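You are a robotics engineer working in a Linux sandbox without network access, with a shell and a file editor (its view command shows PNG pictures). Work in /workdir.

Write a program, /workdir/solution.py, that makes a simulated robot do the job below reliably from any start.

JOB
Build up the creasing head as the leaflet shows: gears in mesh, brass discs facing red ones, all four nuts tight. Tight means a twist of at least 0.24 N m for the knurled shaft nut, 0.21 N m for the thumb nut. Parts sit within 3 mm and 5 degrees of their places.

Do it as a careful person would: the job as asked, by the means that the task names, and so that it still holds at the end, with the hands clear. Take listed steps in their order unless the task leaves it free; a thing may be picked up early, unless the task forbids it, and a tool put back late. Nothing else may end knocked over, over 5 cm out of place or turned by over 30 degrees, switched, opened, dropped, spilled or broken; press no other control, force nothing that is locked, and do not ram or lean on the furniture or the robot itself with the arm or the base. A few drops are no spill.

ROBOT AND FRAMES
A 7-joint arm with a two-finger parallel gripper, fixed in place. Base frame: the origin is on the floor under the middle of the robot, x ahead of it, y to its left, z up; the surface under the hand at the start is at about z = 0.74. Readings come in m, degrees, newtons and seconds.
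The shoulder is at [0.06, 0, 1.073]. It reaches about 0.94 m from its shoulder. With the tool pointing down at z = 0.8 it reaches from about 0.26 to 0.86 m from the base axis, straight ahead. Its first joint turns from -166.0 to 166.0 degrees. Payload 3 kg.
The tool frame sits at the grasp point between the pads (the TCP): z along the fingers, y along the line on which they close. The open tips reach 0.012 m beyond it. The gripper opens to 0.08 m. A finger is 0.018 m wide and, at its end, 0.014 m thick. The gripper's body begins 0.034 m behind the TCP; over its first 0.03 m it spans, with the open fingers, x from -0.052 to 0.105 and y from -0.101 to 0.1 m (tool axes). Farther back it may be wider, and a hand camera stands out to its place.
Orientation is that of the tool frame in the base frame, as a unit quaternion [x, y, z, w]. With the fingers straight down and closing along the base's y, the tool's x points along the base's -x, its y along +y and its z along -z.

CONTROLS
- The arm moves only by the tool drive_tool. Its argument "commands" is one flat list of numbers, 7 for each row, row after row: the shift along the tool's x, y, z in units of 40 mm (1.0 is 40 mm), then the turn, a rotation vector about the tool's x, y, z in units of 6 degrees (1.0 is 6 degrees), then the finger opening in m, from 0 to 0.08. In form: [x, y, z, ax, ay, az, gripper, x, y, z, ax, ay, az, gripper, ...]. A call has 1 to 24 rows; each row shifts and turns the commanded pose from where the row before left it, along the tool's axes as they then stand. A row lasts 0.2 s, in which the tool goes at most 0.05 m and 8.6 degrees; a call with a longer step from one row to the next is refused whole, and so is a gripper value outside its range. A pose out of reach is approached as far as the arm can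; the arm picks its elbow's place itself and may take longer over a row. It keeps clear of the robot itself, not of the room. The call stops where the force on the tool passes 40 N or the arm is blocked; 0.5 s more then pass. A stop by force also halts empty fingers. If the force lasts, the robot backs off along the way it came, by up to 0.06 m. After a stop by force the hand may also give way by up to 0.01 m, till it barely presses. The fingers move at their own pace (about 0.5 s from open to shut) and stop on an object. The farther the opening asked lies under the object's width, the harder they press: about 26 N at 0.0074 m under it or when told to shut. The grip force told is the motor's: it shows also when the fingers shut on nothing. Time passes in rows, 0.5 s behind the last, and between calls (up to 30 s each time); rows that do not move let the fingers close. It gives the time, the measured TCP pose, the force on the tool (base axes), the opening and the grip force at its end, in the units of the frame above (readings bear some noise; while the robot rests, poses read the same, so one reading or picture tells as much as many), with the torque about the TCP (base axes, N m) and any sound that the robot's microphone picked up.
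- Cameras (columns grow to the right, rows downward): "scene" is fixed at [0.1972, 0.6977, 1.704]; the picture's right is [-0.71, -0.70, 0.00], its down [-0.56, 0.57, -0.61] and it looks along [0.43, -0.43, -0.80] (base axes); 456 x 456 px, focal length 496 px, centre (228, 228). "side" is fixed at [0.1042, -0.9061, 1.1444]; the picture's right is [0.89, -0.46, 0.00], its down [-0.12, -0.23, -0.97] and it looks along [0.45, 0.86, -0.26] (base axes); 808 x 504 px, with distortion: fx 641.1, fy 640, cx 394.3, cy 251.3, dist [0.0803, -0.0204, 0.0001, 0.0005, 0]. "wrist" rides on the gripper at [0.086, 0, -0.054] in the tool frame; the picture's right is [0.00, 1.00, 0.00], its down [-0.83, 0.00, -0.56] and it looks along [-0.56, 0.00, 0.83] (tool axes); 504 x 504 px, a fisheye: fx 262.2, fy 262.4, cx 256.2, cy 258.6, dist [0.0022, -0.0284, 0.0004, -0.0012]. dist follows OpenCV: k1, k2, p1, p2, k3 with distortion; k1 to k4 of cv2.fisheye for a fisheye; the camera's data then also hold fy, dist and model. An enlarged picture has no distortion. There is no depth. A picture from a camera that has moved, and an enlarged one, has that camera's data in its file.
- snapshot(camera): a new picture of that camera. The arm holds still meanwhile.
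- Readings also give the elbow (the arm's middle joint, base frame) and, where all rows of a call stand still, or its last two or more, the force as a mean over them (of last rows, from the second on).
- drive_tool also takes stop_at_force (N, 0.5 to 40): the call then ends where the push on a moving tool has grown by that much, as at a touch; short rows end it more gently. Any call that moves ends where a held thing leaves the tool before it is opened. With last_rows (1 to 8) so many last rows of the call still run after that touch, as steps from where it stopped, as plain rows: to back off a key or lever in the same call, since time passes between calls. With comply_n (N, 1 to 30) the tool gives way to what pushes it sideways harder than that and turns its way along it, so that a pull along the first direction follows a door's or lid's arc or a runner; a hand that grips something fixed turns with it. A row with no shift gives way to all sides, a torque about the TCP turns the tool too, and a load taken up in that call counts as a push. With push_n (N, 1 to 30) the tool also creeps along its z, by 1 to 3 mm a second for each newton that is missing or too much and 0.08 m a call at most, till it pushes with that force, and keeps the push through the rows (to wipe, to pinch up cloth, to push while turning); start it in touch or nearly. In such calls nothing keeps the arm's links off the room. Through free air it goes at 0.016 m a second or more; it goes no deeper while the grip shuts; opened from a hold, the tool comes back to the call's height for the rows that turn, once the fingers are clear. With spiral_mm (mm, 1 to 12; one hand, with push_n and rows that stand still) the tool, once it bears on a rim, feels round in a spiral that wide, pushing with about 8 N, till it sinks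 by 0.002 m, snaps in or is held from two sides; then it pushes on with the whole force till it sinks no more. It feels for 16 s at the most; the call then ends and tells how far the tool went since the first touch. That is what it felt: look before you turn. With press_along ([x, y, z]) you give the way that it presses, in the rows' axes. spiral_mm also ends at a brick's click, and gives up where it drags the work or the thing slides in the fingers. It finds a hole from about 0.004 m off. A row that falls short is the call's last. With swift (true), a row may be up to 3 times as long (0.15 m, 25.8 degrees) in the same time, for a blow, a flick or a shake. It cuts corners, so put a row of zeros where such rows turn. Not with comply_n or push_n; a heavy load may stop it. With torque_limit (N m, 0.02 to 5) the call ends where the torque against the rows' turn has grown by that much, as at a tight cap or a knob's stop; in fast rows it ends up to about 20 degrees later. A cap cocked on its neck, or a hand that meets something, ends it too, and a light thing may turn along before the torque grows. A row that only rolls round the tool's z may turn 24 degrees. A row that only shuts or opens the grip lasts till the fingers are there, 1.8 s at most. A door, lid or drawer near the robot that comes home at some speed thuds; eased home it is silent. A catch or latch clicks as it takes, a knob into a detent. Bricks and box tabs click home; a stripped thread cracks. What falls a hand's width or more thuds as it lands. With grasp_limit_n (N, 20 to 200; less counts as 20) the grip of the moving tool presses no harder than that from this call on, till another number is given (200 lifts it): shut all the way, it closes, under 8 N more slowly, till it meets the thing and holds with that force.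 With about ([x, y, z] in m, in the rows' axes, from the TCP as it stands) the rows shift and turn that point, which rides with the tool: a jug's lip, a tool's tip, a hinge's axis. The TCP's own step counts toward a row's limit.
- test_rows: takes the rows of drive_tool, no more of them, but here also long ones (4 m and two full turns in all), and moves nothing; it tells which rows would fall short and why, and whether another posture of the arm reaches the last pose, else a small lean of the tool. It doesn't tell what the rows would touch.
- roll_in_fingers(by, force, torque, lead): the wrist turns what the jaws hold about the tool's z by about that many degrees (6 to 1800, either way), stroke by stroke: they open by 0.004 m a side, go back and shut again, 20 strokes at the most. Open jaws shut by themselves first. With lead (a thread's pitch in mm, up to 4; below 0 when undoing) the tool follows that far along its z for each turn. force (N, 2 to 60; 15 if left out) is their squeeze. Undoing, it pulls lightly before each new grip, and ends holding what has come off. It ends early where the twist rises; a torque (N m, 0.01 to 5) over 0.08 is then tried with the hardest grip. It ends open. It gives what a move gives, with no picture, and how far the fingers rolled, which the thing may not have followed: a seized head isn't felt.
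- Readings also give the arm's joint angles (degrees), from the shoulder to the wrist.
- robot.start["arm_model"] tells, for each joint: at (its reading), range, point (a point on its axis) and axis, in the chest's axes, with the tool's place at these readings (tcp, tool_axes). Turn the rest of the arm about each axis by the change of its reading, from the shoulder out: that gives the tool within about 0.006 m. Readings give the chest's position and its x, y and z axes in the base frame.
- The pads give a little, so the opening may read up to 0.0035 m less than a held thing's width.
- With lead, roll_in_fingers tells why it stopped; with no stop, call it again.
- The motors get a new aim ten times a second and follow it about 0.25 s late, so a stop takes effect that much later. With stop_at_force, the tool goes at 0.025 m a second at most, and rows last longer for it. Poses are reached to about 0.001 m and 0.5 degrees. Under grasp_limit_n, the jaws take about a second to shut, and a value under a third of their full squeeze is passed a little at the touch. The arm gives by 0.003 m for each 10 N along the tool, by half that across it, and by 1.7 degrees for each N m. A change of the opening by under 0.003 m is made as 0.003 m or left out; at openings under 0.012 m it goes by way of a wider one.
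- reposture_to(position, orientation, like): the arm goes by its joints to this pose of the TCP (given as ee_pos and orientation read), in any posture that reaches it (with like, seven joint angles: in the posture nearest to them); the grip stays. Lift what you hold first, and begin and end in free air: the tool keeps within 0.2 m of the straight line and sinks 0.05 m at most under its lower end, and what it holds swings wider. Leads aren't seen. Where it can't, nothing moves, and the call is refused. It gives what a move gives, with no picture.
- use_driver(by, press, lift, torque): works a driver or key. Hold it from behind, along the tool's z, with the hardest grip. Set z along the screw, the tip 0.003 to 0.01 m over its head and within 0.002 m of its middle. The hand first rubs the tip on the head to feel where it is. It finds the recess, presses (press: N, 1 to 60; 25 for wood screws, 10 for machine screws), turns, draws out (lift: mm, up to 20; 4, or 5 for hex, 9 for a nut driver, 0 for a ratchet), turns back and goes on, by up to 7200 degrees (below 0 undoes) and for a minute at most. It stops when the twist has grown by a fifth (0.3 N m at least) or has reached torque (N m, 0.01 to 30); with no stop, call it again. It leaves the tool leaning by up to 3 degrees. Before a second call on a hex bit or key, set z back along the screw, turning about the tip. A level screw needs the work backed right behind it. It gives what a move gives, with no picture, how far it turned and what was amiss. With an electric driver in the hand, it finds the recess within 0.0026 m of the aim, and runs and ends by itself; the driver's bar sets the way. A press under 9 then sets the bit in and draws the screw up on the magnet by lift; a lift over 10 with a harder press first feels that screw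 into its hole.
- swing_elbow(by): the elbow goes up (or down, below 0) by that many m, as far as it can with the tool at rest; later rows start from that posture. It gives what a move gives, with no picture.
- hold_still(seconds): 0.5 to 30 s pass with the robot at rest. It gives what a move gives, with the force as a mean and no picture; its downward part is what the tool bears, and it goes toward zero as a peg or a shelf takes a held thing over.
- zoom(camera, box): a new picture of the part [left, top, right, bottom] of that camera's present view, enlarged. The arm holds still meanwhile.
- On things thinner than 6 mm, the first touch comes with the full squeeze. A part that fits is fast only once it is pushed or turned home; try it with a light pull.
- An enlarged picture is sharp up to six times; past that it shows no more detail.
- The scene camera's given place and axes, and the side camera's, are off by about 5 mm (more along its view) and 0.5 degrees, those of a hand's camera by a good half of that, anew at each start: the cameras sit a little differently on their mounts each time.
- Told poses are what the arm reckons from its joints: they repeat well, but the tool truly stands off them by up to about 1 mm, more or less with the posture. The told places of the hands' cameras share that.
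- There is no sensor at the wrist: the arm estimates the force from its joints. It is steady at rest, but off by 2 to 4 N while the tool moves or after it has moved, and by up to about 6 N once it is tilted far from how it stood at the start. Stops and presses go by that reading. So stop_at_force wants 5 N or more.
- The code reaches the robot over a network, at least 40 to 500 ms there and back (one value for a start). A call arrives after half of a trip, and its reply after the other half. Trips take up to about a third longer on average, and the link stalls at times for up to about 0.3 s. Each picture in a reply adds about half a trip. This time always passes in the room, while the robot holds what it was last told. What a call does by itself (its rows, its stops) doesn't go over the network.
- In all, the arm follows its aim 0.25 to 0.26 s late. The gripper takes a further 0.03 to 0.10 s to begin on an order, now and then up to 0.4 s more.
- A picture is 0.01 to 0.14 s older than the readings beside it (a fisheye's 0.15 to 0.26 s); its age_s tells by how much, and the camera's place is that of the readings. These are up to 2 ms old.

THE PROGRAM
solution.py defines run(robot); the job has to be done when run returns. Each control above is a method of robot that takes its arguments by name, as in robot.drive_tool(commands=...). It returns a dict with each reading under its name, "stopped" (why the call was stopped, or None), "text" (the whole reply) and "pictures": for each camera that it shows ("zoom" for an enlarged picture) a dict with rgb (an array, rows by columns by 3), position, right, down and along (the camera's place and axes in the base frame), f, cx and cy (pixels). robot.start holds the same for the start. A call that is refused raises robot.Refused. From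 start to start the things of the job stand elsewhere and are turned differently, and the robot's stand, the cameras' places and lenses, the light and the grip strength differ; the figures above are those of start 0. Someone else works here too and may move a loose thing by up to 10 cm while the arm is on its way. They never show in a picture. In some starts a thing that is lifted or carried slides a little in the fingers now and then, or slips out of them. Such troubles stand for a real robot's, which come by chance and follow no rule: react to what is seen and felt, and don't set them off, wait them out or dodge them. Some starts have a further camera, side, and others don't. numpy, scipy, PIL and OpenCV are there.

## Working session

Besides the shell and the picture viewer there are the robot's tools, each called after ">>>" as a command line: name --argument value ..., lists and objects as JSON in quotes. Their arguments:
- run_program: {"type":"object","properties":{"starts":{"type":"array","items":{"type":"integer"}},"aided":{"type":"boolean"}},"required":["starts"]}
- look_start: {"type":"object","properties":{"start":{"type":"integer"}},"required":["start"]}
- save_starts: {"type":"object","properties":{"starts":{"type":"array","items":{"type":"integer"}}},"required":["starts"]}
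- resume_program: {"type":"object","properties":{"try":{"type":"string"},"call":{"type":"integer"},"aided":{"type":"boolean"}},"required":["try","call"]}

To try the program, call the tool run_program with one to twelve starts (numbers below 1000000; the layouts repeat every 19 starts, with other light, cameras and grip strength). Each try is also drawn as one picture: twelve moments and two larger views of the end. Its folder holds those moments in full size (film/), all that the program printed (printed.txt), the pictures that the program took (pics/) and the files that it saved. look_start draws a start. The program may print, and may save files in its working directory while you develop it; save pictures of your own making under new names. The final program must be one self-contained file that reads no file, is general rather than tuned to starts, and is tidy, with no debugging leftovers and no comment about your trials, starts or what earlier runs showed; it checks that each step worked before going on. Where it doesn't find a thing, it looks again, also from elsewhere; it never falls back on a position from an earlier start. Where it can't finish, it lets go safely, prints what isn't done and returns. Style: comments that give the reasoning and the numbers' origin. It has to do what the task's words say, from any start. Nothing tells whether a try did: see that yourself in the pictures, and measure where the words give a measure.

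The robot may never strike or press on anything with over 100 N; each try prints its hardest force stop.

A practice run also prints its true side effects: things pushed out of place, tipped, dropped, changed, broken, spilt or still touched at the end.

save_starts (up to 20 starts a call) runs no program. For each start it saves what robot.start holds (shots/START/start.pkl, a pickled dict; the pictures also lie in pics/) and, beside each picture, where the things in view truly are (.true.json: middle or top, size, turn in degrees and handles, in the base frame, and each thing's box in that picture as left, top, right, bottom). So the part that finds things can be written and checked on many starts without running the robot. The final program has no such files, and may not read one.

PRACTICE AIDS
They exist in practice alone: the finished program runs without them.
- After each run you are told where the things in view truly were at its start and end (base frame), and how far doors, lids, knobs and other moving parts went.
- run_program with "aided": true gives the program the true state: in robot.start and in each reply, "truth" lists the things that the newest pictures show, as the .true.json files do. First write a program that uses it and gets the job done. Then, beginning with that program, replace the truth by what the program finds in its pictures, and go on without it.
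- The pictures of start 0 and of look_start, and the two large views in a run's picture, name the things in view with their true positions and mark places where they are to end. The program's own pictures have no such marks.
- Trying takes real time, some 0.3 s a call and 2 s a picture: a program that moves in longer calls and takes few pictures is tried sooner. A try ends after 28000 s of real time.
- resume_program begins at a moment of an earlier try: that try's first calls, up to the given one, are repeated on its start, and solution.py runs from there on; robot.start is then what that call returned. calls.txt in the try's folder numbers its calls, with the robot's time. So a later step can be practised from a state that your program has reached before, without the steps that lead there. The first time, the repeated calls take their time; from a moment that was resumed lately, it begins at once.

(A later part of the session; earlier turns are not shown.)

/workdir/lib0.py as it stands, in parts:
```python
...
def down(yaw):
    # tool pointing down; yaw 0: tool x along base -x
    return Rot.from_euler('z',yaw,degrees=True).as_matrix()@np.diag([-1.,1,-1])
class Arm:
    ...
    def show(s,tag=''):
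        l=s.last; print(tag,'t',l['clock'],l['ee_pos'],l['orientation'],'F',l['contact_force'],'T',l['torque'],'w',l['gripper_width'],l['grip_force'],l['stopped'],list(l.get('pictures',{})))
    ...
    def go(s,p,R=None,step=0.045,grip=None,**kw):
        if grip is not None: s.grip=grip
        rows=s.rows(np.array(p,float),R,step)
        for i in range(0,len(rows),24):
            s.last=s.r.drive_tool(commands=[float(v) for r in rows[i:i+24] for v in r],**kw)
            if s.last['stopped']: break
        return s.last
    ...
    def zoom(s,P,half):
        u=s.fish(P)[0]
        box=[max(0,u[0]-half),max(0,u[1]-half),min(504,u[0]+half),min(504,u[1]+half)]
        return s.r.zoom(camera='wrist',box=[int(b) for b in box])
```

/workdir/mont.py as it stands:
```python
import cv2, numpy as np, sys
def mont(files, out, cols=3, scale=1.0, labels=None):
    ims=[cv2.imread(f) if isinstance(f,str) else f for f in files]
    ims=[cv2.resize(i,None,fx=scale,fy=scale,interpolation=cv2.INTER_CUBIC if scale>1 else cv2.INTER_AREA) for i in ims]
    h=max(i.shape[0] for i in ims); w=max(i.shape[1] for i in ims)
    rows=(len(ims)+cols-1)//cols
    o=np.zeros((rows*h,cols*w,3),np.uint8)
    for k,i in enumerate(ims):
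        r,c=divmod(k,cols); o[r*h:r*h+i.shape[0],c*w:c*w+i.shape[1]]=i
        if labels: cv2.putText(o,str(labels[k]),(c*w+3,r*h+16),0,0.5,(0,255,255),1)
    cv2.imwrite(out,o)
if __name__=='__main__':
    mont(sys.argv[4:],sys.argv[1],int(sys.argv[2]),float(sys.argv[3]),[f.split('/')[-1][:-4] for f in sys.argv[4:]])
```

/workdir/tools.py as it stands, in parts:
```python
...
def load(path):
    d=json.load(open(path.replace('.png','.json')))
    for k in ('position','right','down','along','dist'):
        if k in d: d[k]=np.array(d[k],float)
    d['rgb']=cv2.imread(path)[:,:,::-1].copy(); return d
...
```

View /workdir/v/a.png

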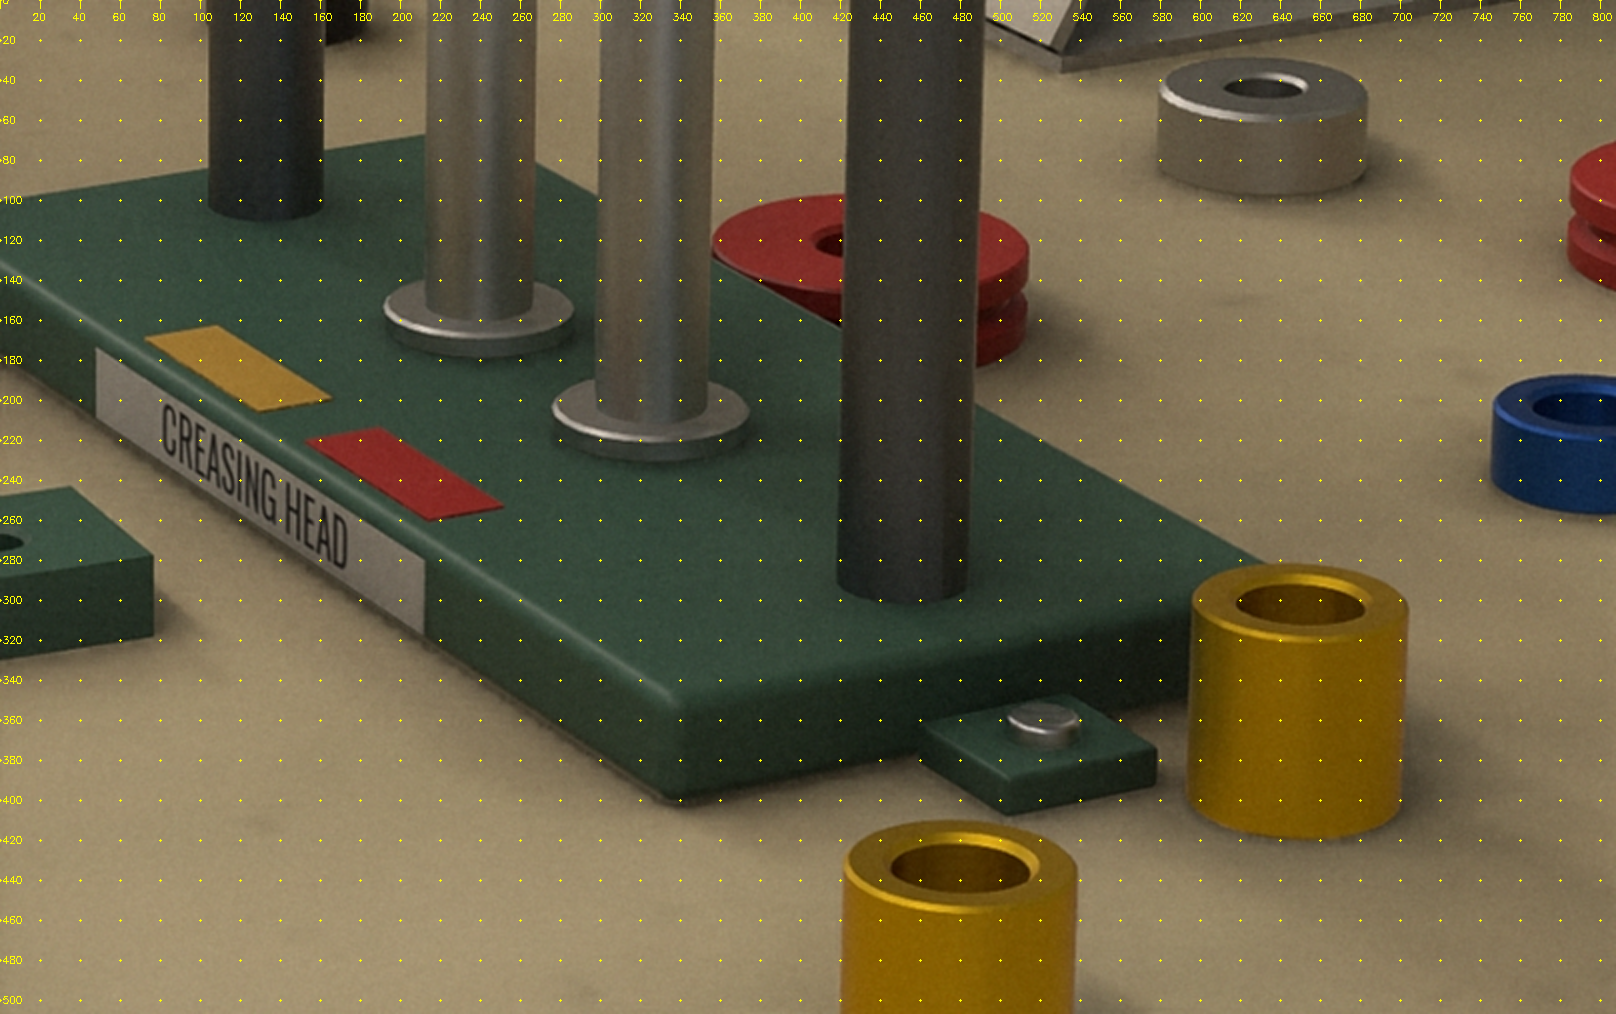

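```bash
cd /workdir; python3 - <<'E'
import pickle,numpy as np
from scipy.spatial.transform import Rotation as Rot
np.set_printoptions(precision=4,suppress=True,linewidth=200)
for i in range(19):
    d=pickle.load(open(f'shots/{i}/start.pkl','rb')); w=d['pictures']['wrist']
    R=Rot.from_quat(d['orientation']).as_matrix()
    print(i,R.T@(w['position']-d['ee_pos']),R.T@w['along'],w['rgb'].shape,w['f'],w['cx'],w['cy'],d['pictures']['scene']['rgb'].shape,d['pictures']['scene']['f'],d['joint angles'],d['arm_model']['range'][6])
E
cat lib0.py > solution.py; cat >> solution.py <<'E'
def run(robot):
    a=Arm(robot); t=time.time()
    c=robot.start['pictures']['side']
    def sz(P,h):
        q=np.array([c['right'],c['down'],c['along']])@(np.array(P)-c['position']); u=c['cx']+c['f']*q[0]/q[2]; v=c['cy']+c['f']*q[1]/q[2]
        robot.zoom(camera='side',box=[int(u-h*1.6),int(v-h),int(u+h*1.6),int(v+h)])
    P=np.array([0.45,-0.35,0.9])
    for yaw in (-32,-122,58,148):
        a.go(P,down(yaw)); a.go(P,down(yaw)); a.show(); print(a.last['joint angles'])
        sz(P+[0,0,0.13],160)
        if yaw in(-32,-122): sz(P+[0,0,0.03],70)
    a.go(P,down(58));a.go(P,down(0))
    for g in (0.08,0.03,0.0):
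        a.go(P,down(0),grip=g); robot.hold_still(seconds=1); a.show()
        a.zoom(a.p,100 if g>0.05 else 55)
    # command semantics: repeated zero rows and tiny rows
    for k in range(3):
        a.last=robot.drive_tool(commands=[0,0,0,0,0,0,0.03]); a.show('zero')
    for k in range(5):
        a.last=robot.drive_tool(commands=[0.005,0,0,0,0,0,0.03]); a.show('0.2mm')
    a.last=robot.drive_tool(commands=[1,0,0,0,0,0,0.03]*3); a.show('120mm')
    for k in range(2):
        a.last=robot.hold_still(seconds=0.5); a.show('hold')
    a.last=robot.drive_tool(commands=[0,0,0,0,0,0,0.03]); a.show('zero')
    a.last=robot.drive_tool(commands=[-1,0,0,0,0,0,0.03]*3); a.show('-120mm')
    a.last=robot.hold_still(seconds=0.5); a.show('hold')
    print(robot.test_rows(commands=[-5,10,0,0,0,0,0.03]))
    print(robot.test_rows(commands=[-15,10,0,0,0,0,0.03]))
    print(time.time()-t)
E
```

```text
0 [ 0.0856 -0.0001 -0.0541] [-0.5624 -0.0012  0.8268] (504, 504, 3) 262.2 256.2 258.6 (456, 456, 3) 495.5 [0.1, -33.9, -0.6, 147.8, -0.5, 66.0, -0.3] [-209.0, 119.0]
1 [ 0.086   0.0001 -0.054 ] [-0.5627 -0.0008  0.8267] (504, 504, 3) 262.2 256.2 258.6 (456, 456, 3) 626.4 [13.8, -44.6, -0.7, 144.6, -0.5, 80.0, 13.4] [-209.0, 119.0]
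2 [ 0.0857 -0.0005 -0.0542] [-0.5624 -0.0003  0.8269] (504, 504, 3) 262.2 256.2 258.6 (456, 456, 3) 580.9 [-15.6, -38.1, -2.0, 145.9, -1.4, 72.2, -16.8] [-209.0, 119.0]
3 [ 0.0869 -0.0002 -0.0542] [-0.5621 -0.0007  0.8271] (504, 504, 3) 262.2 256.2 258.6 (456, 456, 3) 624.7 [-1.6, -42.6, -4.0, 142.1, -2.7, 80.5, -4.1] [-209.0, 119.0]
4 [ 0.0858  0.0005 -0.0541] [-0.5612 -0.0012  0.8277] (504, 504, 3) 262.2 256.2 258.6 (456, 456, 3) 484.5 [-15.3, -37.6, -3.0, 140.4, -1.9, 77.0, -17.3] [-209.0, 119.0]
5 [ 0.0858 -0.0003 -0.0541] [-0.563  -0.0009  0.8265] (504, 504, 3) 262.2 256.2 258.6 (456, 456, 3) 434.6 [49.2, -39.4, -10.0, 145.7, -6.6, 73.3, 43.3] [-209.0, 119.0]
6 [ 0.0856  0.0001 -0.0539] [-0.5617 -0.0008  0.8273] (504, 504, 3) 262.2 256.2 258.6 (456, 456, 3) 444.6 [-14.8, -22.7, -10.0, 134.8, -4.1, 67.7, -22.4] [-209.0, 119.0]
7 [ 0.0866  0.0001 -0.0539] [-0.5638  0.0001  0.8259] (504, 504, 3) 262.2 256.2 258.6 (456, 456, 3) 467.8 [69.2, -4.8, 0.1, 110.5, 0.0, 74.3, 69.4] [-209.0, 119.0]
8 [ 0.0859  0.0006 -0.0542] [-0.5613 -0.0005  0.8275] (504, 504, 3) 262.2 256.2 258.6 (456, 456, 3) 549.8 [4.9, -30.0, 1.8, 139.8, 0.8, 70.1, 6.2] [-209.0, 119.0]
9 [ 0.0854  0.0003 -0.0545] [-0.561  -0.0007  0.8278] (504, 504, 3) 262.2 256.2 258.6 (456, 456, 3) 502.6 [44.6, -6.5, 1.1, 124.5, 0.1, 62.0, 45.6] [-209.0, 119.0]
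10 [ 0.0867  0.0004 -0.0541] [-0.5629  0.0001  0.8265] (504, 504, 3) 262.2 256.2 258.6 (456, 456, 3) 592.7 [-17.3, -26.0, -1.2, 138.4, -0.5, 67.6, -18.1] [-209.0, 119.0]
11 [ 0.0866 -0.0003 -0.0542] [-0.5624 -0.0005  0.8268] (504, 504, 3) 262.2 256.2 258.6 (456, 456, 3) 473.4 [2.8, -15.3, 1.1, 128.1, 0.3, 67.1, 3.9] [-209.0, 119.0]
12 [ 0.0864  0.0004 -0.0543] [-0.5605  0.0003  0.8281] (504, 504, 3) 262.2 256.2 258.6 (456, 456, 3) 612.6 [39.1, -24.7, 1.2, 129.7, 0.5, 74.8, 40.1] [-209.0, 119.0]
13 [ 0.086  -0.0007 -0.0539] [-0.5631  0.001   0.8265] (504, 504, 3) 262.2 256.2 258.6 (456, 456, 3) 429.4 [1.9, -15.8, 1.4, 136.9, 0.5, 58.9, 3.0] [-209.0, 119.0]
14 [ 0.086   0.0005 -0.054 ] [-0.5618 -0.0013  0.8272] (504, 504, 3) 262.2 256.2 258.6 (456, 456, 3) 484.4 [1.8, -21.0, 0.3, 142.0, 0.1, 58.9, 2.0] [-209.0, 119.0]
15 [ 0.0868  0.     -0.0543] [-0.5616  0.0003  0.8274] (504, 504, 3) 262.2 256.2 258.6 (456, 456, 3) 491.3 [-0.7, -10.0, -2.7, 123.2, -0.5, 66.8, -3.2] [-209.0, 119.0]
16 [ 0.0867  0.     -0.0542] [-0.5615 -0.0019  0.8275] (504, 504, 3) 262.2 256.2 258.6 (456, 456, 3) 614.8 [52.4, -18.0, -0.8, 136.6, -0.3, 61.5, 51.8] [-209.0, 119.0]
17 [ 0.0857 -0.0003 -0.0543] [-0.5624 -0.0018  0.8269] (504, 504, 3) 262.2 256.2 258.6 (456, 456, 3) 626.4 [53.6, -7.7, 1.0, 117.8, 0.2, 69.9, 54.7] [-209.0, 119.0]
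18 [ 0.0874  0.0003 -0.0538] [-0.5631 -0.0014  0.8265] (504, 504, 3) 262.2 256.2 258.6 (456, 456, 3) 500.2 [-16.6, -26.1, -1.3, 144.3, -0.6, 61.8, -17.4] [-209.0, 119.0]
```

>>> run_program --starts '[0]'

```text
start 0: the program ran to its end; ended at 52 s after 41 calls; force stops 0; side effects: none; picture: runs/004_start0/film.png
truly, at the start (base frame, m): drive gear middle [0.447, 0.356, 0.746], turned 47.0 degrees; short blue spacer middle [0.628, -0.256, 0.746], turned -30.0 degrees; brass creasing disc middle [0.493, 0.491, 0.747], turned -161.0 degrees; long yellow spacer middle [0.598, -0.153, 0.754], turned -48.0 degrees; brass creasing disc middle [0.633, 0.392, 0.747], turned -79.0 degrees; medium green spacer middle [0.56, -0.229, 0.75], turned -115.0 degrees; brass creasing disc middle [0.645, 0.288, 0.747], turned 107.0 degrees; drive gear middle [0.584, 0.173, 0.746], turned 38.0 degrees; short blue spacer middle [0.793, -0.018, 0.746], turned -140.0 degrees; red grooved disc middle [0.737, 0.089, 0.747], turned -109.0 degrees; long yellow spacer middle [0.685, -0.099, 0.754], turned 12.0 degrees; red grooved disc middle [0.873, 0.054, 0.747], turned -152.0 degrees; medium green spacer middle [0.734, 0.386, 0.75], turned -113.0 degrees; red grooved disc middle [0.843, -0.097, 0.747], turned 29.0 degrees; bridge bar middle [0.471, 0.045, 0.746], turned -4.0 degrees; knurled shaft nut middle [0.81, -0.331, 0.747], turned 18.0 degrees
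truly, at the end (base frame, m): drive gear middle [0.447, 0.356, 0.746], turned 47.0 degrees; short blue spacer middle [0.628, -0.256, 0.746], turned -30.0 degrees; brass creasing disc middle [0.493, 0.491, 0.747], turned -161.0 degrees; long yellow spacer middle [0.598, -0.153, 0.754], turned -48.0 degrees; brass creasing disc middle [0.633, 0.392, 0.747], turned -79.0 degrees; medium green spacer middle [0.56, -0.229, 0.75], turned -115.0 degrees; brass creasing disc middle [0.645, 0.288, 0.747], turned 107.0 degrees; drive gear middle [0.584, 0.173, 0.746], turned 38.0 degrees; short blue spacer middle [0.793, -0.018, 0.746], turned -140.0 degrees; red grooved disc middle [0.737, 0.089, 0.747], turned -109.0 degrees; long yellow spacer middle [0.685, -0.099, 0.754], turned 12.0 degrees; red grooved disc middle [0.873, 0.054, 0.747], turned -152.0 degrees; medium green spacer middle [0.734, 0.386, 0.75], turned -113.0 degrees; red grooved disc middle [0.843, -0.097, 0.747], turned 29.0 degrees; bridge bar middle [0.471, 0.045, 0.746], turned -4.0 degrees; knurled shaft nut middle [0.81, -0.331, 0.747], turned 18.0 degrees
[0.31, -0.21, 0.16] w 0.08 0.2 None []
 t 29.9 [0.4502, -0.3492, 0.8999] [0.001, 1.0, 0.001, 0.001] F [-0.9, -0.8, 0.3] T [0.22, -0.29, 0.2] w 0.0302 0.1 None []
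 t 33.3 [0.4493, -0.35, 0.9] [0.001, 1.0, 0.002, 0.001] F [-0.8, -0.5, 0.4] T [0.21, -0.25, 0.19] w 0.0 18.8 None []
zero t 36.5 [0.4498, -0.3505, 0.9001] [0.001, 1.0, 0.002, 0.001] F [-1.5, -1.6, 0.8] T [0.31, -0.32, 0.13] w 0.0301 0.2 None []
zero t 37.4 [0.4498, -0.3505, 0.9002] [0.001, 1.0, 0.002, 0.001] F [-1.4, -1.5, 0.8] T [0.3, -0.32, 0.14] w 0.0301 0.0 None []
zero t 38.4 [0.4498, -0.3505, 0.9002] [0.001, 1.0, 0.002, 0.001] F [-1.3, -1.5, 0.6] T [0.31, -0.31, 0.13] w 0.0301 0.0 None []
0.2mm t 39.3 [0.4498, -0.3504, 0.9001] [0.001, 1.0, 0.002, 0.001] F [-1.3, -1.5, 0.9] T [0.3, -0.3, 0.13] w 0.0301 0.1 None []
0.2mm t 40.2 [0.4498, -0.3505, 0.9002] [0.001, 1.0, 0.002, 0.001] F [-1.3, -1.6, 0.8] T [0.32, -0.31, 0.13] w 0.0301 0.1 None []
0.2mm t 41.1 [0.4498, -0.3505, 0.9002] [0.001, 1.0, 0.002, 0.001] F [-1.4, -1.6, 0.8] T [0.31, -0.32, 0.13] w 0.0301 0.1 None []
0.2mm t 42.0 [0.449, -0.3503, 0.9] [0.001, 1.0, 0.002, 0.001] F [0.0, -1.8, 0.6] T [0.3, -0.26, 0.17] w 0.0301 0.0 None []
0.2mm t 42.9 [0.449, -0.3502, 0.9] [0.001, 1.0, 0.002, 0.001] F [-0.1, -1.8, 0.7] T [0.3, -0.27, 0.18] w 0.0301 0.1 None []
120mm t 44.7 [0.3284, -0.3496, 0.8997] [0.001, 1.0, 0.001, 0.002] F [0.5, -2.2, 0.7] T [0.43, -0.28, -0.01] w 0.0301 0.1 None []
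hold t 45.9 [0.3287, -0.3496, 0.8997] [0.001, 1.0, 0.001, 0.001] F [0.5, -2.3, 0.6] T [0.44, -0.27, -0.01] w 0.0301 0.0 None []
hold t 47.1 [0.3287, -0.3496, 0.8997] [0.001, 1.0, 0.001, 0.001] F [0.4, -2.4, 0.8] T [0.45, -0.28, -0.02] w 0.0301 0.1 None []
zero t 48.0 [0.3287, -0.3496, 0.8997] [0.001, 1.0, 0.001, 0.001] F [0.6, -2.3, 0.9] T [0.44, -0.27, -0.02] w 0.0301 0.0 None []
-120mm t 50.1 [0.448, -0.3505, 0.9] [0.001, 1.0, 0.002, 0.001] F [0.0, -1.7, -0.5] T [0.18, -0.25, -0.05] w 0.0301 0.1 None []
hold t 51.3 [0.4479, -0.3505, 0.9] [0.001, 1.0, 0.002, 0.001] F [0.0, -1.5, -0.4] T [0.16, -0.25, -0.05] w 0.0301 0.0 None []
{'stopped': None, 'text': 'every row is in reach', 'every row is in reach': '', 'pictures': {}}
{'stopped': None, 'text': 'would fall short: row 1 (row 1: the arm is stretched; short by 0.223 m and 0.0 degrees; no clear posture reaches the last pose from here)', 'would fall short': 'row 1 (row 1: the arm is stretched; short by 0.223 m and 0.0 degrees; no clear posture reaches the last pose from here)', 'pictures': {}}
62.52849245071411
```

```bash
cd /workdir; d=$(ls -d runs/* | tail -1); cat $d/printed.txt; python3 mont.py v/a.png 3 0.8 $d/pics/*zoom.png; ls $d/pics/*zoom.png
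```

```text
 t 3.4 [0.4498, -0.3497, 0.9005] [0.277, 0.961, -0.001, 0.0] F [-0.6, -0.8, 0.5] T [0.18, -0.31, 0.13] w 0.08 0.0 None []
[-19.5, 11.9, -22.1, 132.5, 7.3, 36.6, -14.8]
 t 8.2 [0.4498, -0.3498, 0.8995] [0.874, 0.486, 0.0, 0.001] F [-0.4, -2.2, 0.1] T [0.38, -0.17, 0.14] w 0.08 0.0 None []
[-8.4, 13.3, -33.0, 132.4, 12.0, 36.9, 71.6]
 t 15.1 [0.4498, -0.3499, 0.8995] [-0.484, 0.875, 0.0, 0.001] F [-0.9, -2.1, -0.9] T [0.34, -0.19, -0.01] w 0.08 0.0 None []
[-30.7, 11.3, -11.1, 132.6, 3.8, 36.3, -102.5]
 t 19.5 [0.4499, -0.3497, 0.9006] [0.961, -0.276, 0.001, 0.001] F [-0.7, -2.1, -0.2] T [0.23, -0.15, 0.01] w 0.08 0.1 None []
[-40.6, 10.9, -1.3, 132.7, 0.2, 36.2, -190.0]
 t 26.3 [0.4501, -0.3509, 0.9005] [-0.003, 1.0, -0.001, -0.001] F [0.2, -1.2, 0.1] T [0.31, -0.21, 0.16] w 0.08 0.2 None []
 t 29.9 [0.4502, -0.3492, 0.8999] [0.001, 1.0, 0.001, 0.001] F [-0.9, -0.8, 0.3] T [0.22, -0.29, 0.2] w 0.0302 0.1 None []
 t 33.3 [0.4493, -0.35, 0.9] [0.001, 1.0, 0.002, 0.001] F [-0.8, -0.5, 0.4] T [0.21, -0.25, 0.19] w 0.0 18.8 None []
zero t 36.5 [0.4498, -0.3505, 0.9001] [0.001, 1.0, 0.002, 0.001] F [-1.5, -1.6, 0.8] T [0.31, -0.32, 0.13] w 0.0301 0.2 None []
zero t 37.4 [0.4498, -0.3505, 0.9002] [0.001, 1.0, 0.002, 0.001] F [-1.4, -1.5, 0.8] T [0.3, -0.32, 0.14] w 0.0301 0.0 None []
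zero t 38.4 [0.4498, -0.3505, 0.9002] [0.001, 1.0, 0.002, 0.001] F [-1.3, -1.5, 0.6] T [0.31, -0.31, 0.13] w 0.0301 0.0 None []
0.2mm t 39.3 [0.4498, -0.3504, 0.9001] [0.001, 1.0, 0.002, 0.001] F [-1.3, -1.5, 0.9] T [0.3, -0.3, 0.13] w 0.0301 0.1 None []
0.2mm t 40.2 [0.4498, -0.3505, 0.9002] [0.001, 1.0, 0.002, 0.001] F [-1.3, -1.6, 0.8] T [0.32, -0.31, 0.13] w 0.0301 0.1 None []
0.2mm t 41.1 [0.4498, -0.3505, 0.9002] [0.001, 1.0, 0.002, 0.001] F [-1.4, -1.6, 0.8] T [0.31, -0.32, 0.13] w 0.0301 0.1 None []
0.2mm t 42.0 [0.449, -0.3503, 0.9] [0.001, 1.0, 0.002, 0.001] F [0.0, -1.8, 0.6] T [0.3, -0.26, 0.17] w 0.0301 0.0 None []
0.2mm t 42.9 [0.449, -0.3502, 0.9] [0.001, 1.0, 0.002, 0.001] F [-0.1, -1.8, 0.7] T [0.3, -0.27, 0.18] w 0.0301 0.1 None []
120mm t 44.7 [0.3284, -0.3496, 0.8997] [0.001, 1.0, 0.001, 0.002] F [0.5, -2.2, 0.7] T [0.43, -0.28, -0.01] w 0.0301 0.1 None []
hold t 45.9 [0.3287, -0.3496, 0.8997] [0.001, 1.0, 0.001, 0.001] F [0.5, -2.3, 0.6] T [0.44, -0.27, -0.01] w 0.0301 0.0 None []
hold t 47.1 [0.3287, -0.3496, 0.8997] [0.001, 1.0, 0.001, 0.001] F [0.4, -2.4, 0.8] T [0.45, -0.28, -0.02] w 0.0301 0.1 None []
zero t 48.0 [0.3287, -0.3496, 0.8997] [0.001, 1.0, 0.001, 0.001] F [0.6, -2.3, 0.9] T [0.44, -0.27, -0.02] w 0.0301 0.0 None []
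-120mm t 50.1 [0.448, -0.3505, 0.9] [0.001, 1.0, 0.002, 0.001] F [0.0, -1.7, -0.5] T [0.18, -0.25, -0.05] w 0.0301 0.1 None []
hold t 51.3 [0.4479, -0.3505, 0.9] [0.001, 1.0, 0.002, 0.001] F [0.0, -1.5, -0.4] T [0.16, -0.25, -0.05] w 0.0301 0.0 None []
{'stopped': None, 'text': 'every row is in reach', 'every row is in reach': '', 'pictures': {}}
{'stopped': None, 'text': 'would fall short: row 1 (row 1: the arm is stretched; short by 0.223 m and 0.0 degrees; no clear posture reaches the last pose from here)', 'would fall short': 'row 1 (row 1: the arm is stretched; short by 0.223 m and 0.0 degrees; no clear posture reaches the last pose from here)', 'pictures': {}}
62.52849245071411
runs/004_start0/pics/003_zoom.png
runs/004_start0/pics/004_zoom.png
runs/004_start0/pics/008_zoom.png
runs/004_start0/pics/009_zoom.png
runs/004_start0/pics/013_zoom.png
runs/004_start0/pics/017_zoom.png
runs/004_start0/pics/023_zoom.png
runs/004_start0/pics/027_zoom.png
runs/004_start0/pics/030_zoom.png
```

View /workdir/v/a.png

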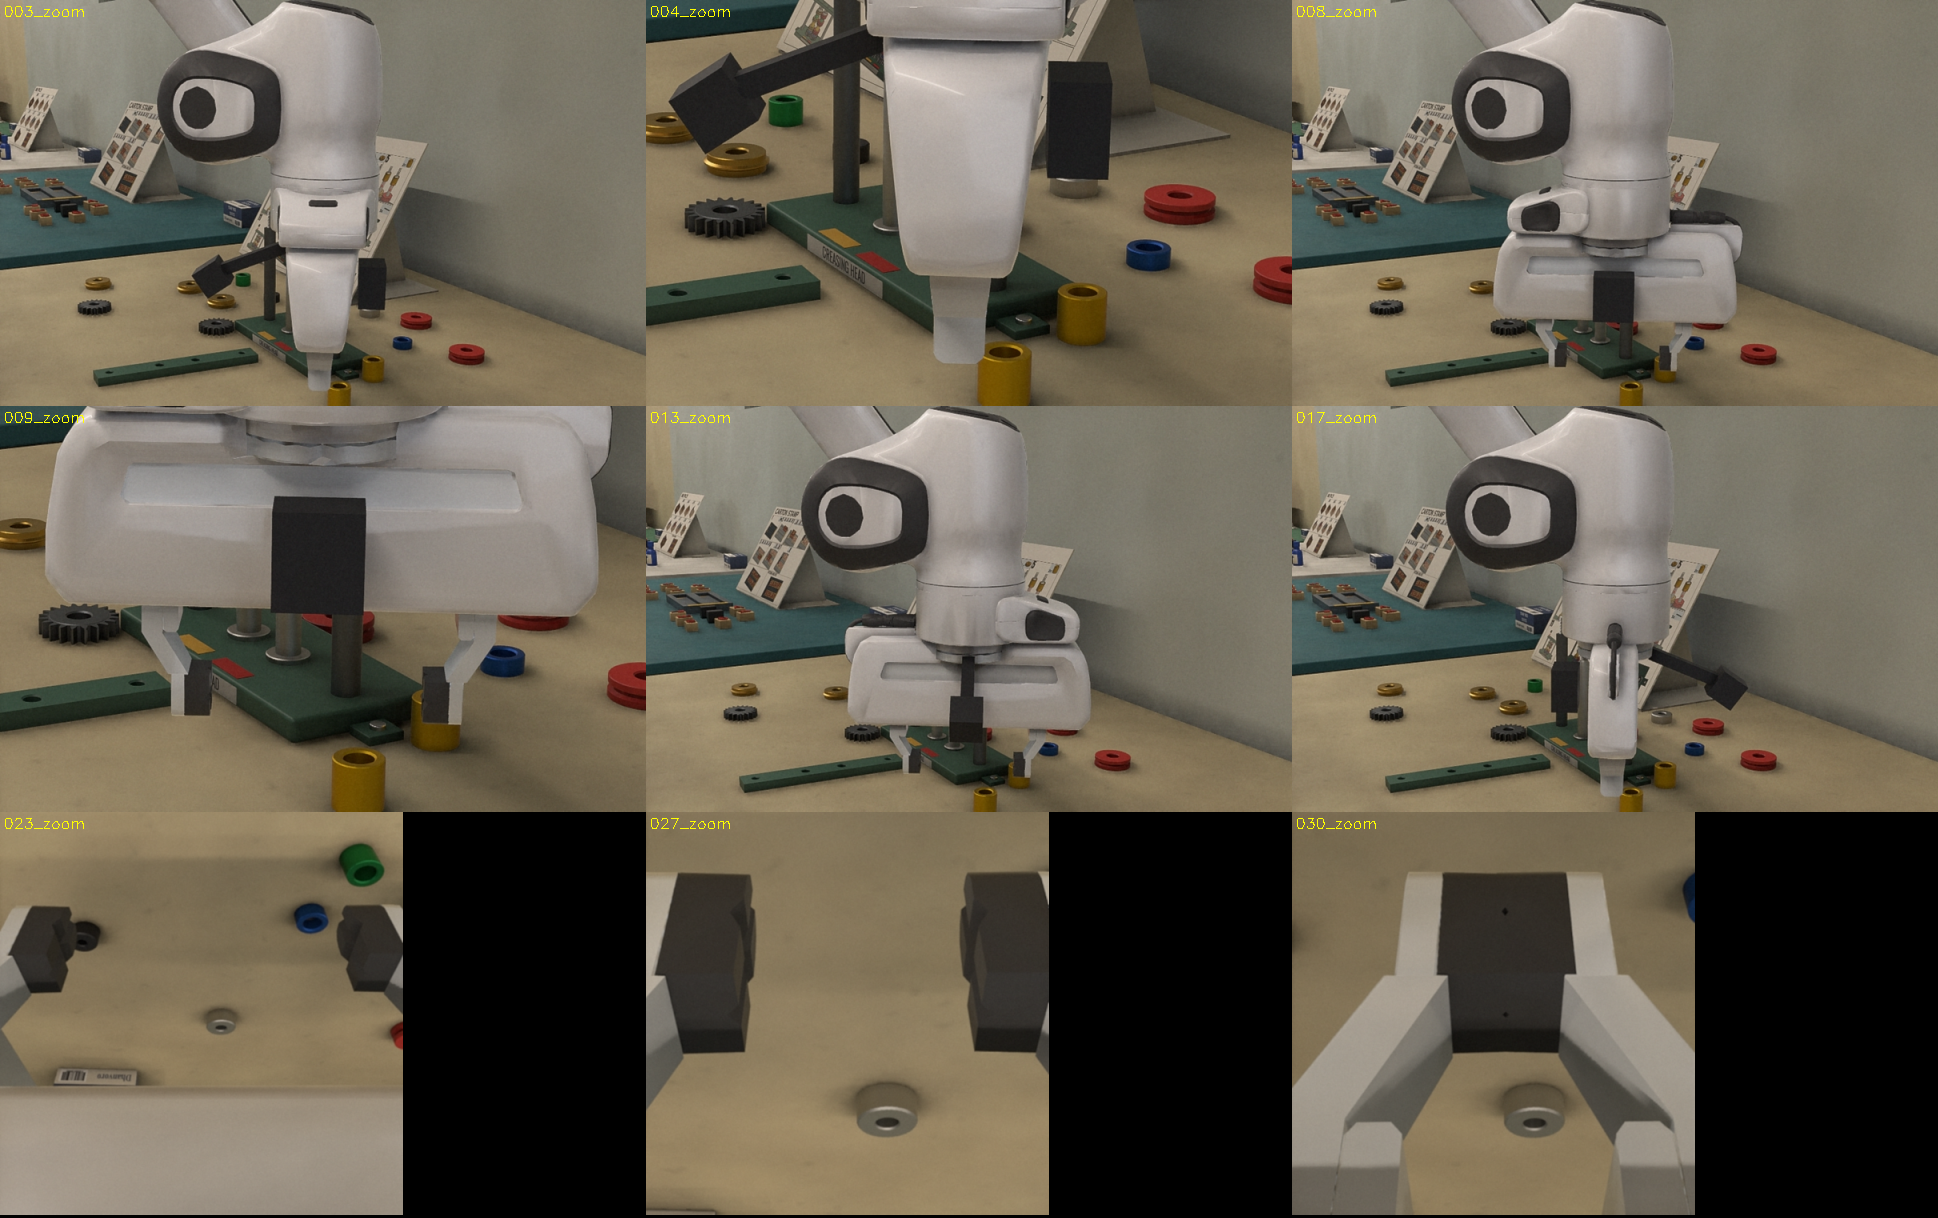

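```bash
cd /workdir; mkdir -p src; cat > src/a_view.py <<'E'
import time

import cv2
import numpy as np
from scipy.optimize import least_squares
from scipy.spatial.transform import Rotation

MM = 0.001
UP = np.array([0.0, 0.0, 1.0])


def unit(v):
    return v / np.maximum(np.linalg.norm(v, axis=-1, keepdims=True), 1e-12)


def turn(axis, degrees):
    return Rotation.from_euler(axis, degrees, degrees=True).as_matrix()


def wrap(degrees, period=360.0):
    return (degrees + period / 2) % period - period / 2


class View:
    """A picture with its camera. `mount` corrects the told pose: a shift and a
    rotation vector, both in the camera's own axes."""

    def __init__(self, picture, mount=None):
        self.picture = picture
        self.rgb = np.asarray(picture["rgb"], np.float32)
        self.focal = np.array([picture["f"], picture.get("fy", picture["f"])], float)
        # Pixel k spans k..k+1 in the told figures, but OpenCV puts its middle at k.
        self.centre = np.array([picture["cx"], picture["cy"]], float) - 0.5
        self.model = picture.get("model")
        self.dist = np.asarray(picture.get("dist", np.zeros(5)), float)
        told = np.array([picture["right"], picture["down"], picture["along"]], float)
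        self.told_axes = Rotation.from_matrix(told).as_matrix()
        self.told_eye = np.array(picture["position"], float)
        self.set_mount(np.zeros(6) if mount is None else mount)

    def set_mount(self, mount):
        self.eye = self.told_eye + mount[:3] @ self.told_axes
        self.axes = Rotation.from_rotvec(mount[3:]).as_matrix() @ self.told_axes

    def project(self, points):
        """Pixels of points in the base frame; far outside for what the lens can't see."""
        q = (np.asarray(points, float) - self.eye) @ self.axes.T
        k = self.dist
        if self.model == "fisheye":
            off = np.maximum(np.hypot(q[..., 0], q[..., 1]), 1e-9)
            angle = np.arctan2(off, q[..., 2])
            a2 = angle ** 2
            gain = angle * (1 + a2 * (k[0] + a2 * (k[1] + a2 * (k[2] + a2 * k[3])))) / off
            seen = angle < 1.08
        else:
            gain = 1 / np.maximum(q[..., 2], 1e-6)
            r2 = np.minimum((q[..., 0] ** 2 + q[..., 1] ** 2) * gain ** 2, 9.0)
            seen = r2 < (2.0 if self.model else 9.0)
            gain = gain * (1 + r2 * (k[0] + r2 * k[1]))
        return np.where(seen[..., None], q[..., :2] * gain[..., None] * self.focal + self.centre, -1e4)

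    def holds(self, pixels, margin=1.0):
        size = np.array(self.rgb.shape[1::-1]) - 1
        return np.all((pixels >= margin) & (pixels <= size - margin), axis=-1)

    def sample(self, pixels):
        grid = np.asarray(pixels, np.float32)
        grid = grid[None] if grid.ndim == 2 else grid
        colours = cv2.remap(self.rgb, grid, None, cv2.INTER_LINEAR, borderMode=cv2.BORDER_REPLICATE)
        return colours.reshape(np.shape(pixels)[:-1] + (3,))

    def colours(self, points):
        """The colours at points in the base frame, and which of them are in the picture."""
        pixels = self.project(points)
        return self.sample(pixels), self.holds(pixels)


def tint(rgb):
    """Log red/green, log blue/green and log brightness: light and colour cast only shift these."""
    log = np.log(np.maximum(rgb, 0) + 6.0)
    return np.stack([log[..., 0] - log[..., 1], log[..., 2] - log[..., 1], log.mean(-1)], -1)
E
python3 - <<'E'
import sys; sys.path.insert(0,'src')
from a_view import *
import pickle,json,collections
np.set_printoptions(precision=2,suppress=True,linewidth=200)
S=collections.defaultdict(list)
for i in range(19):
    d=pickle.load(open(f'shots/{i}/start.pkl','rb'))
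    for cam in ('wrist','scene'):
        v=View(d['pictures'][cam]); th=json.load(open(f'shots/{i}/pics/000_{cam}.true.json'))['things']
        a=np.linspace(0,6.28,24,endpoint=False); ring=np.c_[np.cos(a),np.sin(a),0*a]
        for t in th:
            if t['name']=='bridge bar':
                P=np.array(t['centre'])+[0,0,0.006]+np.outer(np.linspace(-.08,.08,20),[np.cos(np.radians(t['yaw'])),np.sin(np.radians(t['yaw'])),0]); r=0.1
            else:
                r=t['size'][0]/2; P=np.array(t['centre'])+[0,0,t['size'][2]/2]+ring*(r+0.0085)/2
            c,ok=v.colours(P); b,ok2=v.colours(np.array(t['centre'])+ring*(r+0.025))
            if ok.all() and ok2.all():
                S[cam,t['name']].append(np.median(tint(c),0)-np.median(tint(b),0)); S[cam,'table'].append(np.median(tint(b),0))
for k in sorted(S): 
    A=np.array(S[k]); print(k,len(A),*np.percentile(A,[5,20,50,80,95],axis=0).T)
E
```

```text
('scene', 'brass creasing disc') 57 [0.01 0.04 0.13 0.15 0.17] [-0.62 -0.56 -0.46 -0.1  -0.02] [-0.86 -0.73 -0.49 -0.18 -0.05]
('scene', 'bridge bar') 19 [-0.42 -0.41 -0.4  -0.35 -0.32] [-0.05  0.03  0.05  0.05  0.06] [-1.13 -0.66 -0.63 -0.6  -0.54]
('scene', 'drive gear') 38 [-0.1  -0.09 -0.06 -0.02 -0.  ] [0.02 0.06 0.14 0.21 0.25] [-0.92 -0.84 -0.71 -0.35 -0.1 ]
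('scene', 'knurled shaft nut') 19 [-0.07 -0.04 -0.02 -0.    0.  ] [-0.02  0.02  0.03  0.08  0.14] [-0.44 -0.3  -0.26 -0.07 -0.02]
('scene', 'long yellow spacer') 38 [0.   0.03 0.08 0.15 0.2 ] [-1.26 -0.93 -0.38 -0.01 -0.  ] [-0.88 -0.63 -0.42 -0.03  0.05]
('scene', 'medium green spacer') 38 [-0.97 -0.86 -0.3  -0.04  0.  ] [-0.54 -0.41 -0.22 -0.02 -0.  ] [-1.28 -1.02 -0.62 -0.16  0.02]
('scene', 'red grooved disc') 57 [0.03 0.67 0.95 1.   1.07] [0.   0.02 0.05 0.09 0.12] [-0.97 -0.74 -0.69 -0.57 -0.01]
('scene', 'short blue spacer') 38 [-0.43 -0.3  -0.07 -0.01 -0.  ] [-0.    0.04  0.22  0.57  0.69] [-1.04 -0.86 -0.48 -0.11  0.01]
('scene', 'table') 304 [0.07 0.09 0.12 0.14 0.17] [-0.31 -0.29 -0.27 -0.25 -0.21] [4.52 4.68 4.79 4.9  4.98]
('wrist', 'brass creasing disc') 56 [0.11 0.12 0.14 0.16 0.17] [-0.62 -0.58 -0.52 -0.43 -0.36] [-0.78 -0.7  -0.59 -0.39 -0.13]
('wrist', 'bridge bar') 18 [-0.43 -0.43 -0.41 -0.4  -0.37] [0.03 0.04 0.04 0.05 0.06] [-0.7  -0.68 -0.66 -0.6  -0.53]
('wrist', 'drive gear') 37 [-0.12 -0.09 -0.08 -0.07 -0.07] [0.1  0.15 0.19 0.22 0.23] [-0.91 -0.81 -0.74 -0.56 -0.26]
('wrist', 'knurled shaft nut') 18 [-0.07 -0.06 -0.05 -0.02 -0.01] [-0.    0.05  0.08  0.12  0.18] [-0.43 -0.39 -0.27 -0.19 -0.14]
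('wrist', 'long yellow spacer') 38 [0.   0.05 0.13 0.16 0.18] [-1.37 -1.11 -0.68 -0.24  0.03] [-0.8  -0.68 -0.5  -0.32 -0.13]
('wrist', 'medium green spacer') 37 [-0.96 -0.76 -0.5  -0.27 -0.12] [-0.48 -0.41 -0.29 -0.17 -0.05] [-1.12 -1.05 -0.78 -0.56 -0.33]
('wrist', 'red grooved disc') 52 [0.49 0.88 0.98 1.06 1.11] [0.02 0.04 0.07 0.1  0.13] [-0.8  -0.76 -0.72 -0.64 -0.56]
('wrist', 'short blue spacer') 37 [-0.46 -0.37 -0.2  -0.12 -0.05] [0.15 0.33 0.45 0.63 0.72] [-1.06 -0.92 -0.74 -0.52 -0.04]
('wrist', 'table') 293 [0.03 0.09 0.12 0.14 0.15] [-0.33 -0.3  -0.27 -0.24 -0.21] [4.49 4.67 4.8  4.93 5.04]
```

```bash
cd /workdir; cat > src/dev.py <<'E'

class Trace:
    def __init__(s, robot):
        s._r = robot; s.start = robot.start; s.Refused = robot.Refused; s.n = 0; s.log = []; s.f = open('trace.txt', 'w'); s.t0=time.time()
        s.last = robot.start
    def __getattr__(s, name):
        def call(**kw):
            import pickle
            try:
                r = getattr(s._r, name)(**kw)
            except s.Refused as e:
                s.f.write(f'REFUSED {name} {e}\n'); s.f.flush(); raise
            s.n += 1
            if 'ee_pos' in r: s.last = r
            rec = {k: v for k, v in r.items() if k not in ('pictures',)}
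            s.log.append((s.n, name, kw, rec, {k: s.last[k] for k in ('ee_pos', 'orientation', 'joint angles', 'gripper_width')}))
            a = {k: (v if k != 'commands' else len(v)//7) for k, v in kw.items()}
            line = f'{s.n} [{time.time()-s.t0:.0f}] {name} {a}'
            if 'ee_pos' in r:
                line += ' ' + ' '.join(f'{r[k]}' for k in ('clock', 'ee_pos', 'orientation', 'contact_force', 'torque', 'gripper_width', 'grip_force', 'joint angles', 'stopped'))
                line += ' ' + str({k: v for k, v in r.items() if k not in ('clock', 'ee_pos', 'orientation', 'contact_force', 'torque', 'gripper_width', 'grip_force', 'joint angles', 'stopped', 'text', 'pictures', 'truth', 'elbow', 'chest position', 'chest axes', "joints allow a turn about the tool's z of")})
            elif name == 'test_rows': line += ' ' + r['text']
            s.f.write(line + '\n'); s.f.flush()
            return r
        return call
    def save(s):
        import pickle
        pickle.dump(s.log, open('trace.pkl', 'wb'))
E
cat > src/find0.py <<'E'
def floor_grid(x, y, z):
    gx, gy = np.meshgrid(x, y, indexing="ij")
    return np.stack([gx, gy, np.full_like(gx, z)], -1)

def blobs(mask, grid, least, most):
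    count, _, stats, middles = cv2.connectedComponentsWithStats(mask.astype(np.uint8))
    step = grid[1, 0, 0] - grid[0, 0, 0]
    return [grid[0, 0] + np.array([m[1], m[0], 0]) * step for s, m in zip(stats[1:], middles[1:]) if least <= s[4] * step ** 2 <= most]

def spot_base(view, z):
    grid = floor_grid(np.arange(-0.3, 1.1, 0.002), np.arange(-1.0, 1.0, 0.002), z)
    rgb, seen = view.colours(grid)
    t = tint(rgb)
    reds = blobs(seen & (t[..., 0] > 0.5), grid, 1e-4, 9e-4)
    yellows = blobs(seen & (t[..., 1] < -0.55) & (t[..., 0] > 0.1) & (t[..., 0] < 0.5), grid, 1e-4, 9e-4)
    plate = floor_grid(np.linspace(-0.025, 0.04, 8), np.linspace(-0.1, 0.1, 25), 0).reshape(-1, 3)
    best = (0.35, None)
    for red in reds:
        for yellow in yellows:
            span = yellow - red
            if 0.04 < np.linalg.norm(span) < 0.06:
                yaw = np.degrees(np.arctan2(-span[0], span[1]))
                middle = (red + yellow) / 2 + turn("z", yaw) @ [0.04, 0, 0]
                rgb, seen = view.colours(middle + plate @ turn("z", yaw).T)
                t = tint(rgb)
                share = np.mean(seen & (t[:, 0] < -0.12) & (t[:, 1] < -0.05))
                if share > best[0]:
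                    best = (share, (middle, yaw))
    return best
E
python3 - <<'E'
exec(open('src/a_view.py').read()); exec(open('src/find0.py').read())
import pickle,json,collections
np.set_printoptions(precision=3,suppress=True,linewidth=200)
for i in range(19):
    d=pickle.load(open(f'shots/{i}/start.pkl','rb'))
    out=[]
    for cam in ('wrist','scene','side'):
        s,b=spot_base(View(d['pictures'][cam]),0.755); out.append(f'{s:.2f} '+('None' if b is None else f'{b[0][:2]} {b[1]:.1f}'))
    print(i,' | '.join(out))
E
```

```text
0 0.80 [0.666 0.05 ] 0.0 | 0.69 [0.673 0.042] 0.1 | 0.60 [0.661 0.055] -0.1
1 0.78 [ 0.71  -0.004] 0.6 | 0.67 [ 0.717 -0.003] 1.0 | 0.58 [0.723 0.01 ] -0.6
2 0.81 [ 0.659 -0.201] 0.0 | 0.69 [ 0.652 -0.218] 0.3 | 0.69 [ 0.666 -0.184] -0.0
3 0.79 [0.657 0.149] -0.4 | 0.67 [0.657 0.142] -0.3 | 0.56 [0.675 0.126] 0.4
4 0.35 None | 0.58 [0.653 0.066] 0.0 | 0.35 None
5 0.79 [0.708 0.095] -0.3 | 0.52 [0.709 0.102] 0.4 | 0.74 [0.709 0.097] -0.1
6 0.82 [ 0.712 -0.003] -0.4 | 0.55 [ 0.721 -0.002] -0.3 | 0.69 [ 0.713 -0.003] -0.7
7 0.68 [0.667 0.044] -0.0 | 0.68 [0.662 0.053] -0.4 | 0.74 [0.666 0.043] 1.0
8 0.79 [0.66  0.154] -0.5 | 0.69 [0.649 0.168] -0.5 | 0.60 [0.677 0.157] -0.9
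9 0.74 [0.712 0.093] -0.4 | 0.79 [0.705 0.1  ] -0.4 | 0.61 [0.709 0.097] -0.1
10 0.77 [ 0.71  -0.102] -0.6 | 0.62 [ 0.705 -0.11 ] -0.1 | 0.35 None
11 0.78 [ 0.662 -0.055] -0.0 | 0.54 [ 0.653 -0.055] 0.2 | 0.35 None
12 0.86 [0.657 0.153] 0.5 | 0.77 [0.671 0.145] -0.6 | 0.65 [0.661 0.16 ] -0.7
13 0.81 [0.661 0.154] 0.1 | 0.70 [0.667 0.145] 0.5 | 0.76 [0.661 0.146] -0.8
14 0.80 [0.661 0.147] -1.0 | 0.67 [0.658 0.135] 0.4 | 0.63 [0.656 0.154] -0.0
15 0.78 [0.655 0.05 ] 0.1 | 0.54 [0.657 0.053] -0.2 | 0.65 [0.67  0.059] -1.0
16 0.83 [0.659 0.148] -0.6 | 0.70 [0.654 0.175] 0.7 | 0.65 [0.656 0.157] 0.4
17 0.67 [ 0.674 -0.164] 0.1 | 0.69 [ 0.67  -0.139] 0.5 | 0.76 [ 0.662 -0.144] -0.0
18 0.73 [ 0.43  -0.575] -45.3 | 0.67 [ 0.424 -0.57 ] -45.7 | 0.65 [ 0.43  -0.566] -45.6
```

```bash
cd /workdir; cat > src/arm0.py <<'E'
def facing(yaw, tilt=0.0):
    return turn("z", yaw) @ np.diag([-1.0, 1.0, -1.0]) @ turn("y", tilt)

class Arm:
    def __init__(self, robot):
        self.robot = robot; self.state = robot.start; self.opening = 0.08
        self.aim = (self.place, self.axes)
        self.wrist = robot.start['pictures']['wrist']
        v = View(self.wrist)
        self.cam_place = self.axes.T @ (v.eye - self.place); self.cam_axes = v.axes @ self.axes
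    @property
    def place(self): return np.array(self.state["ee_pos"], float)
    @property
    def axes(self): return Rotation.from_quat(self.state["orientation"]).as_matrix()
    def move(self, place, axes=None, opening=None, step=0.048, **options):
        if opening is not None: self.opening = opening
        p0, R0 = self.aim
        place = np.array(place, float)
        axes = R0 if axes is None else axes
        spin = Rotation.from_matrix(R0.T @ axes).as_rotvec(degrees=True)
        n = int(max(1, np.ceil(np.linalg.norm(place - p0) / step), np.ceil(np.linalg.norm(spin) / 8.4)))
        rows = []
        for i in range(n):
            Ri = R0 @ Rotation.from_rotvec(spin * i / n, degrees=True).as_matrix()
            rows.append([*(Ri.T @ (place - p0) / n / 0.04), *(spin / n / 6), self.opening])
        for i in range(0, n, 24):
            self.state = self.robot.drive_tool(commands=[float(v) for r in rows[i:i + 24] for v in r], **options)
            if self.state['stopped']: break
        self.aim = (self.place, self.axes) if self.state['stopped'] else (place, axes)
    def snap(self):
        return self.robot.snapshot(camera='wrist')['pictures']['wrist']
    def zoom(self, points, pad=4):
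        R = self.axes; ax = self.cam_axes @ R.T
        v = View(dict(self.wrist, position=self.place + R @ self.cam_place, right=ax[0], down=ax[1], along=ax[2]))
        u = v.project(np.array(points)); lo = np.clip(u.min(0) - pad, 0, 500); hi = np.clip(u.max(0) + pad, 4, 504)
        return self.robot.zoom(camera='wrist', box=[int(x) for x in (*lo, *hi)])['pictures']['zoom']
E
cat src/a_view.py src/find0.py src/arm0.py src/dev.py > solution.py; cat >> solution.py <<'E'
def run(robot):
    robot=Trace(robot); a=Arm(robot)
    s,(B,yaw)=max((spot_base(View(p),0.755) for k,p in robot.start['pictures'].items() if k!='side'),key=lambda x:x[0])
    B[2]=0; R=turn('z',yaw); W=lambda x,y,z: B+R@[x,y,z]
    print(B,yaw)
    side=1 if (R.T@(a.place-B))[1]>0 else -1
    for x,y,z in ((-0.14,0.26*side,1.08),(-0.14,0,1.08),(-0.14,-0.26*side,1.08)):
        a.move(W(x,y,z),facing(yaw)); time.sleep(0.3); a.snap()
    for dy in (-85,0,90,180):
        a.move(W(0,0,1.0),facing(yaw+dy)); time.sleep(0.4); a.snap()
        if dy in (0,180): a.zoom([W(0,-0.11,0.755),W(0,0.11,0.755)],10)
    robot.save()
E
```

```text
(no output)
```

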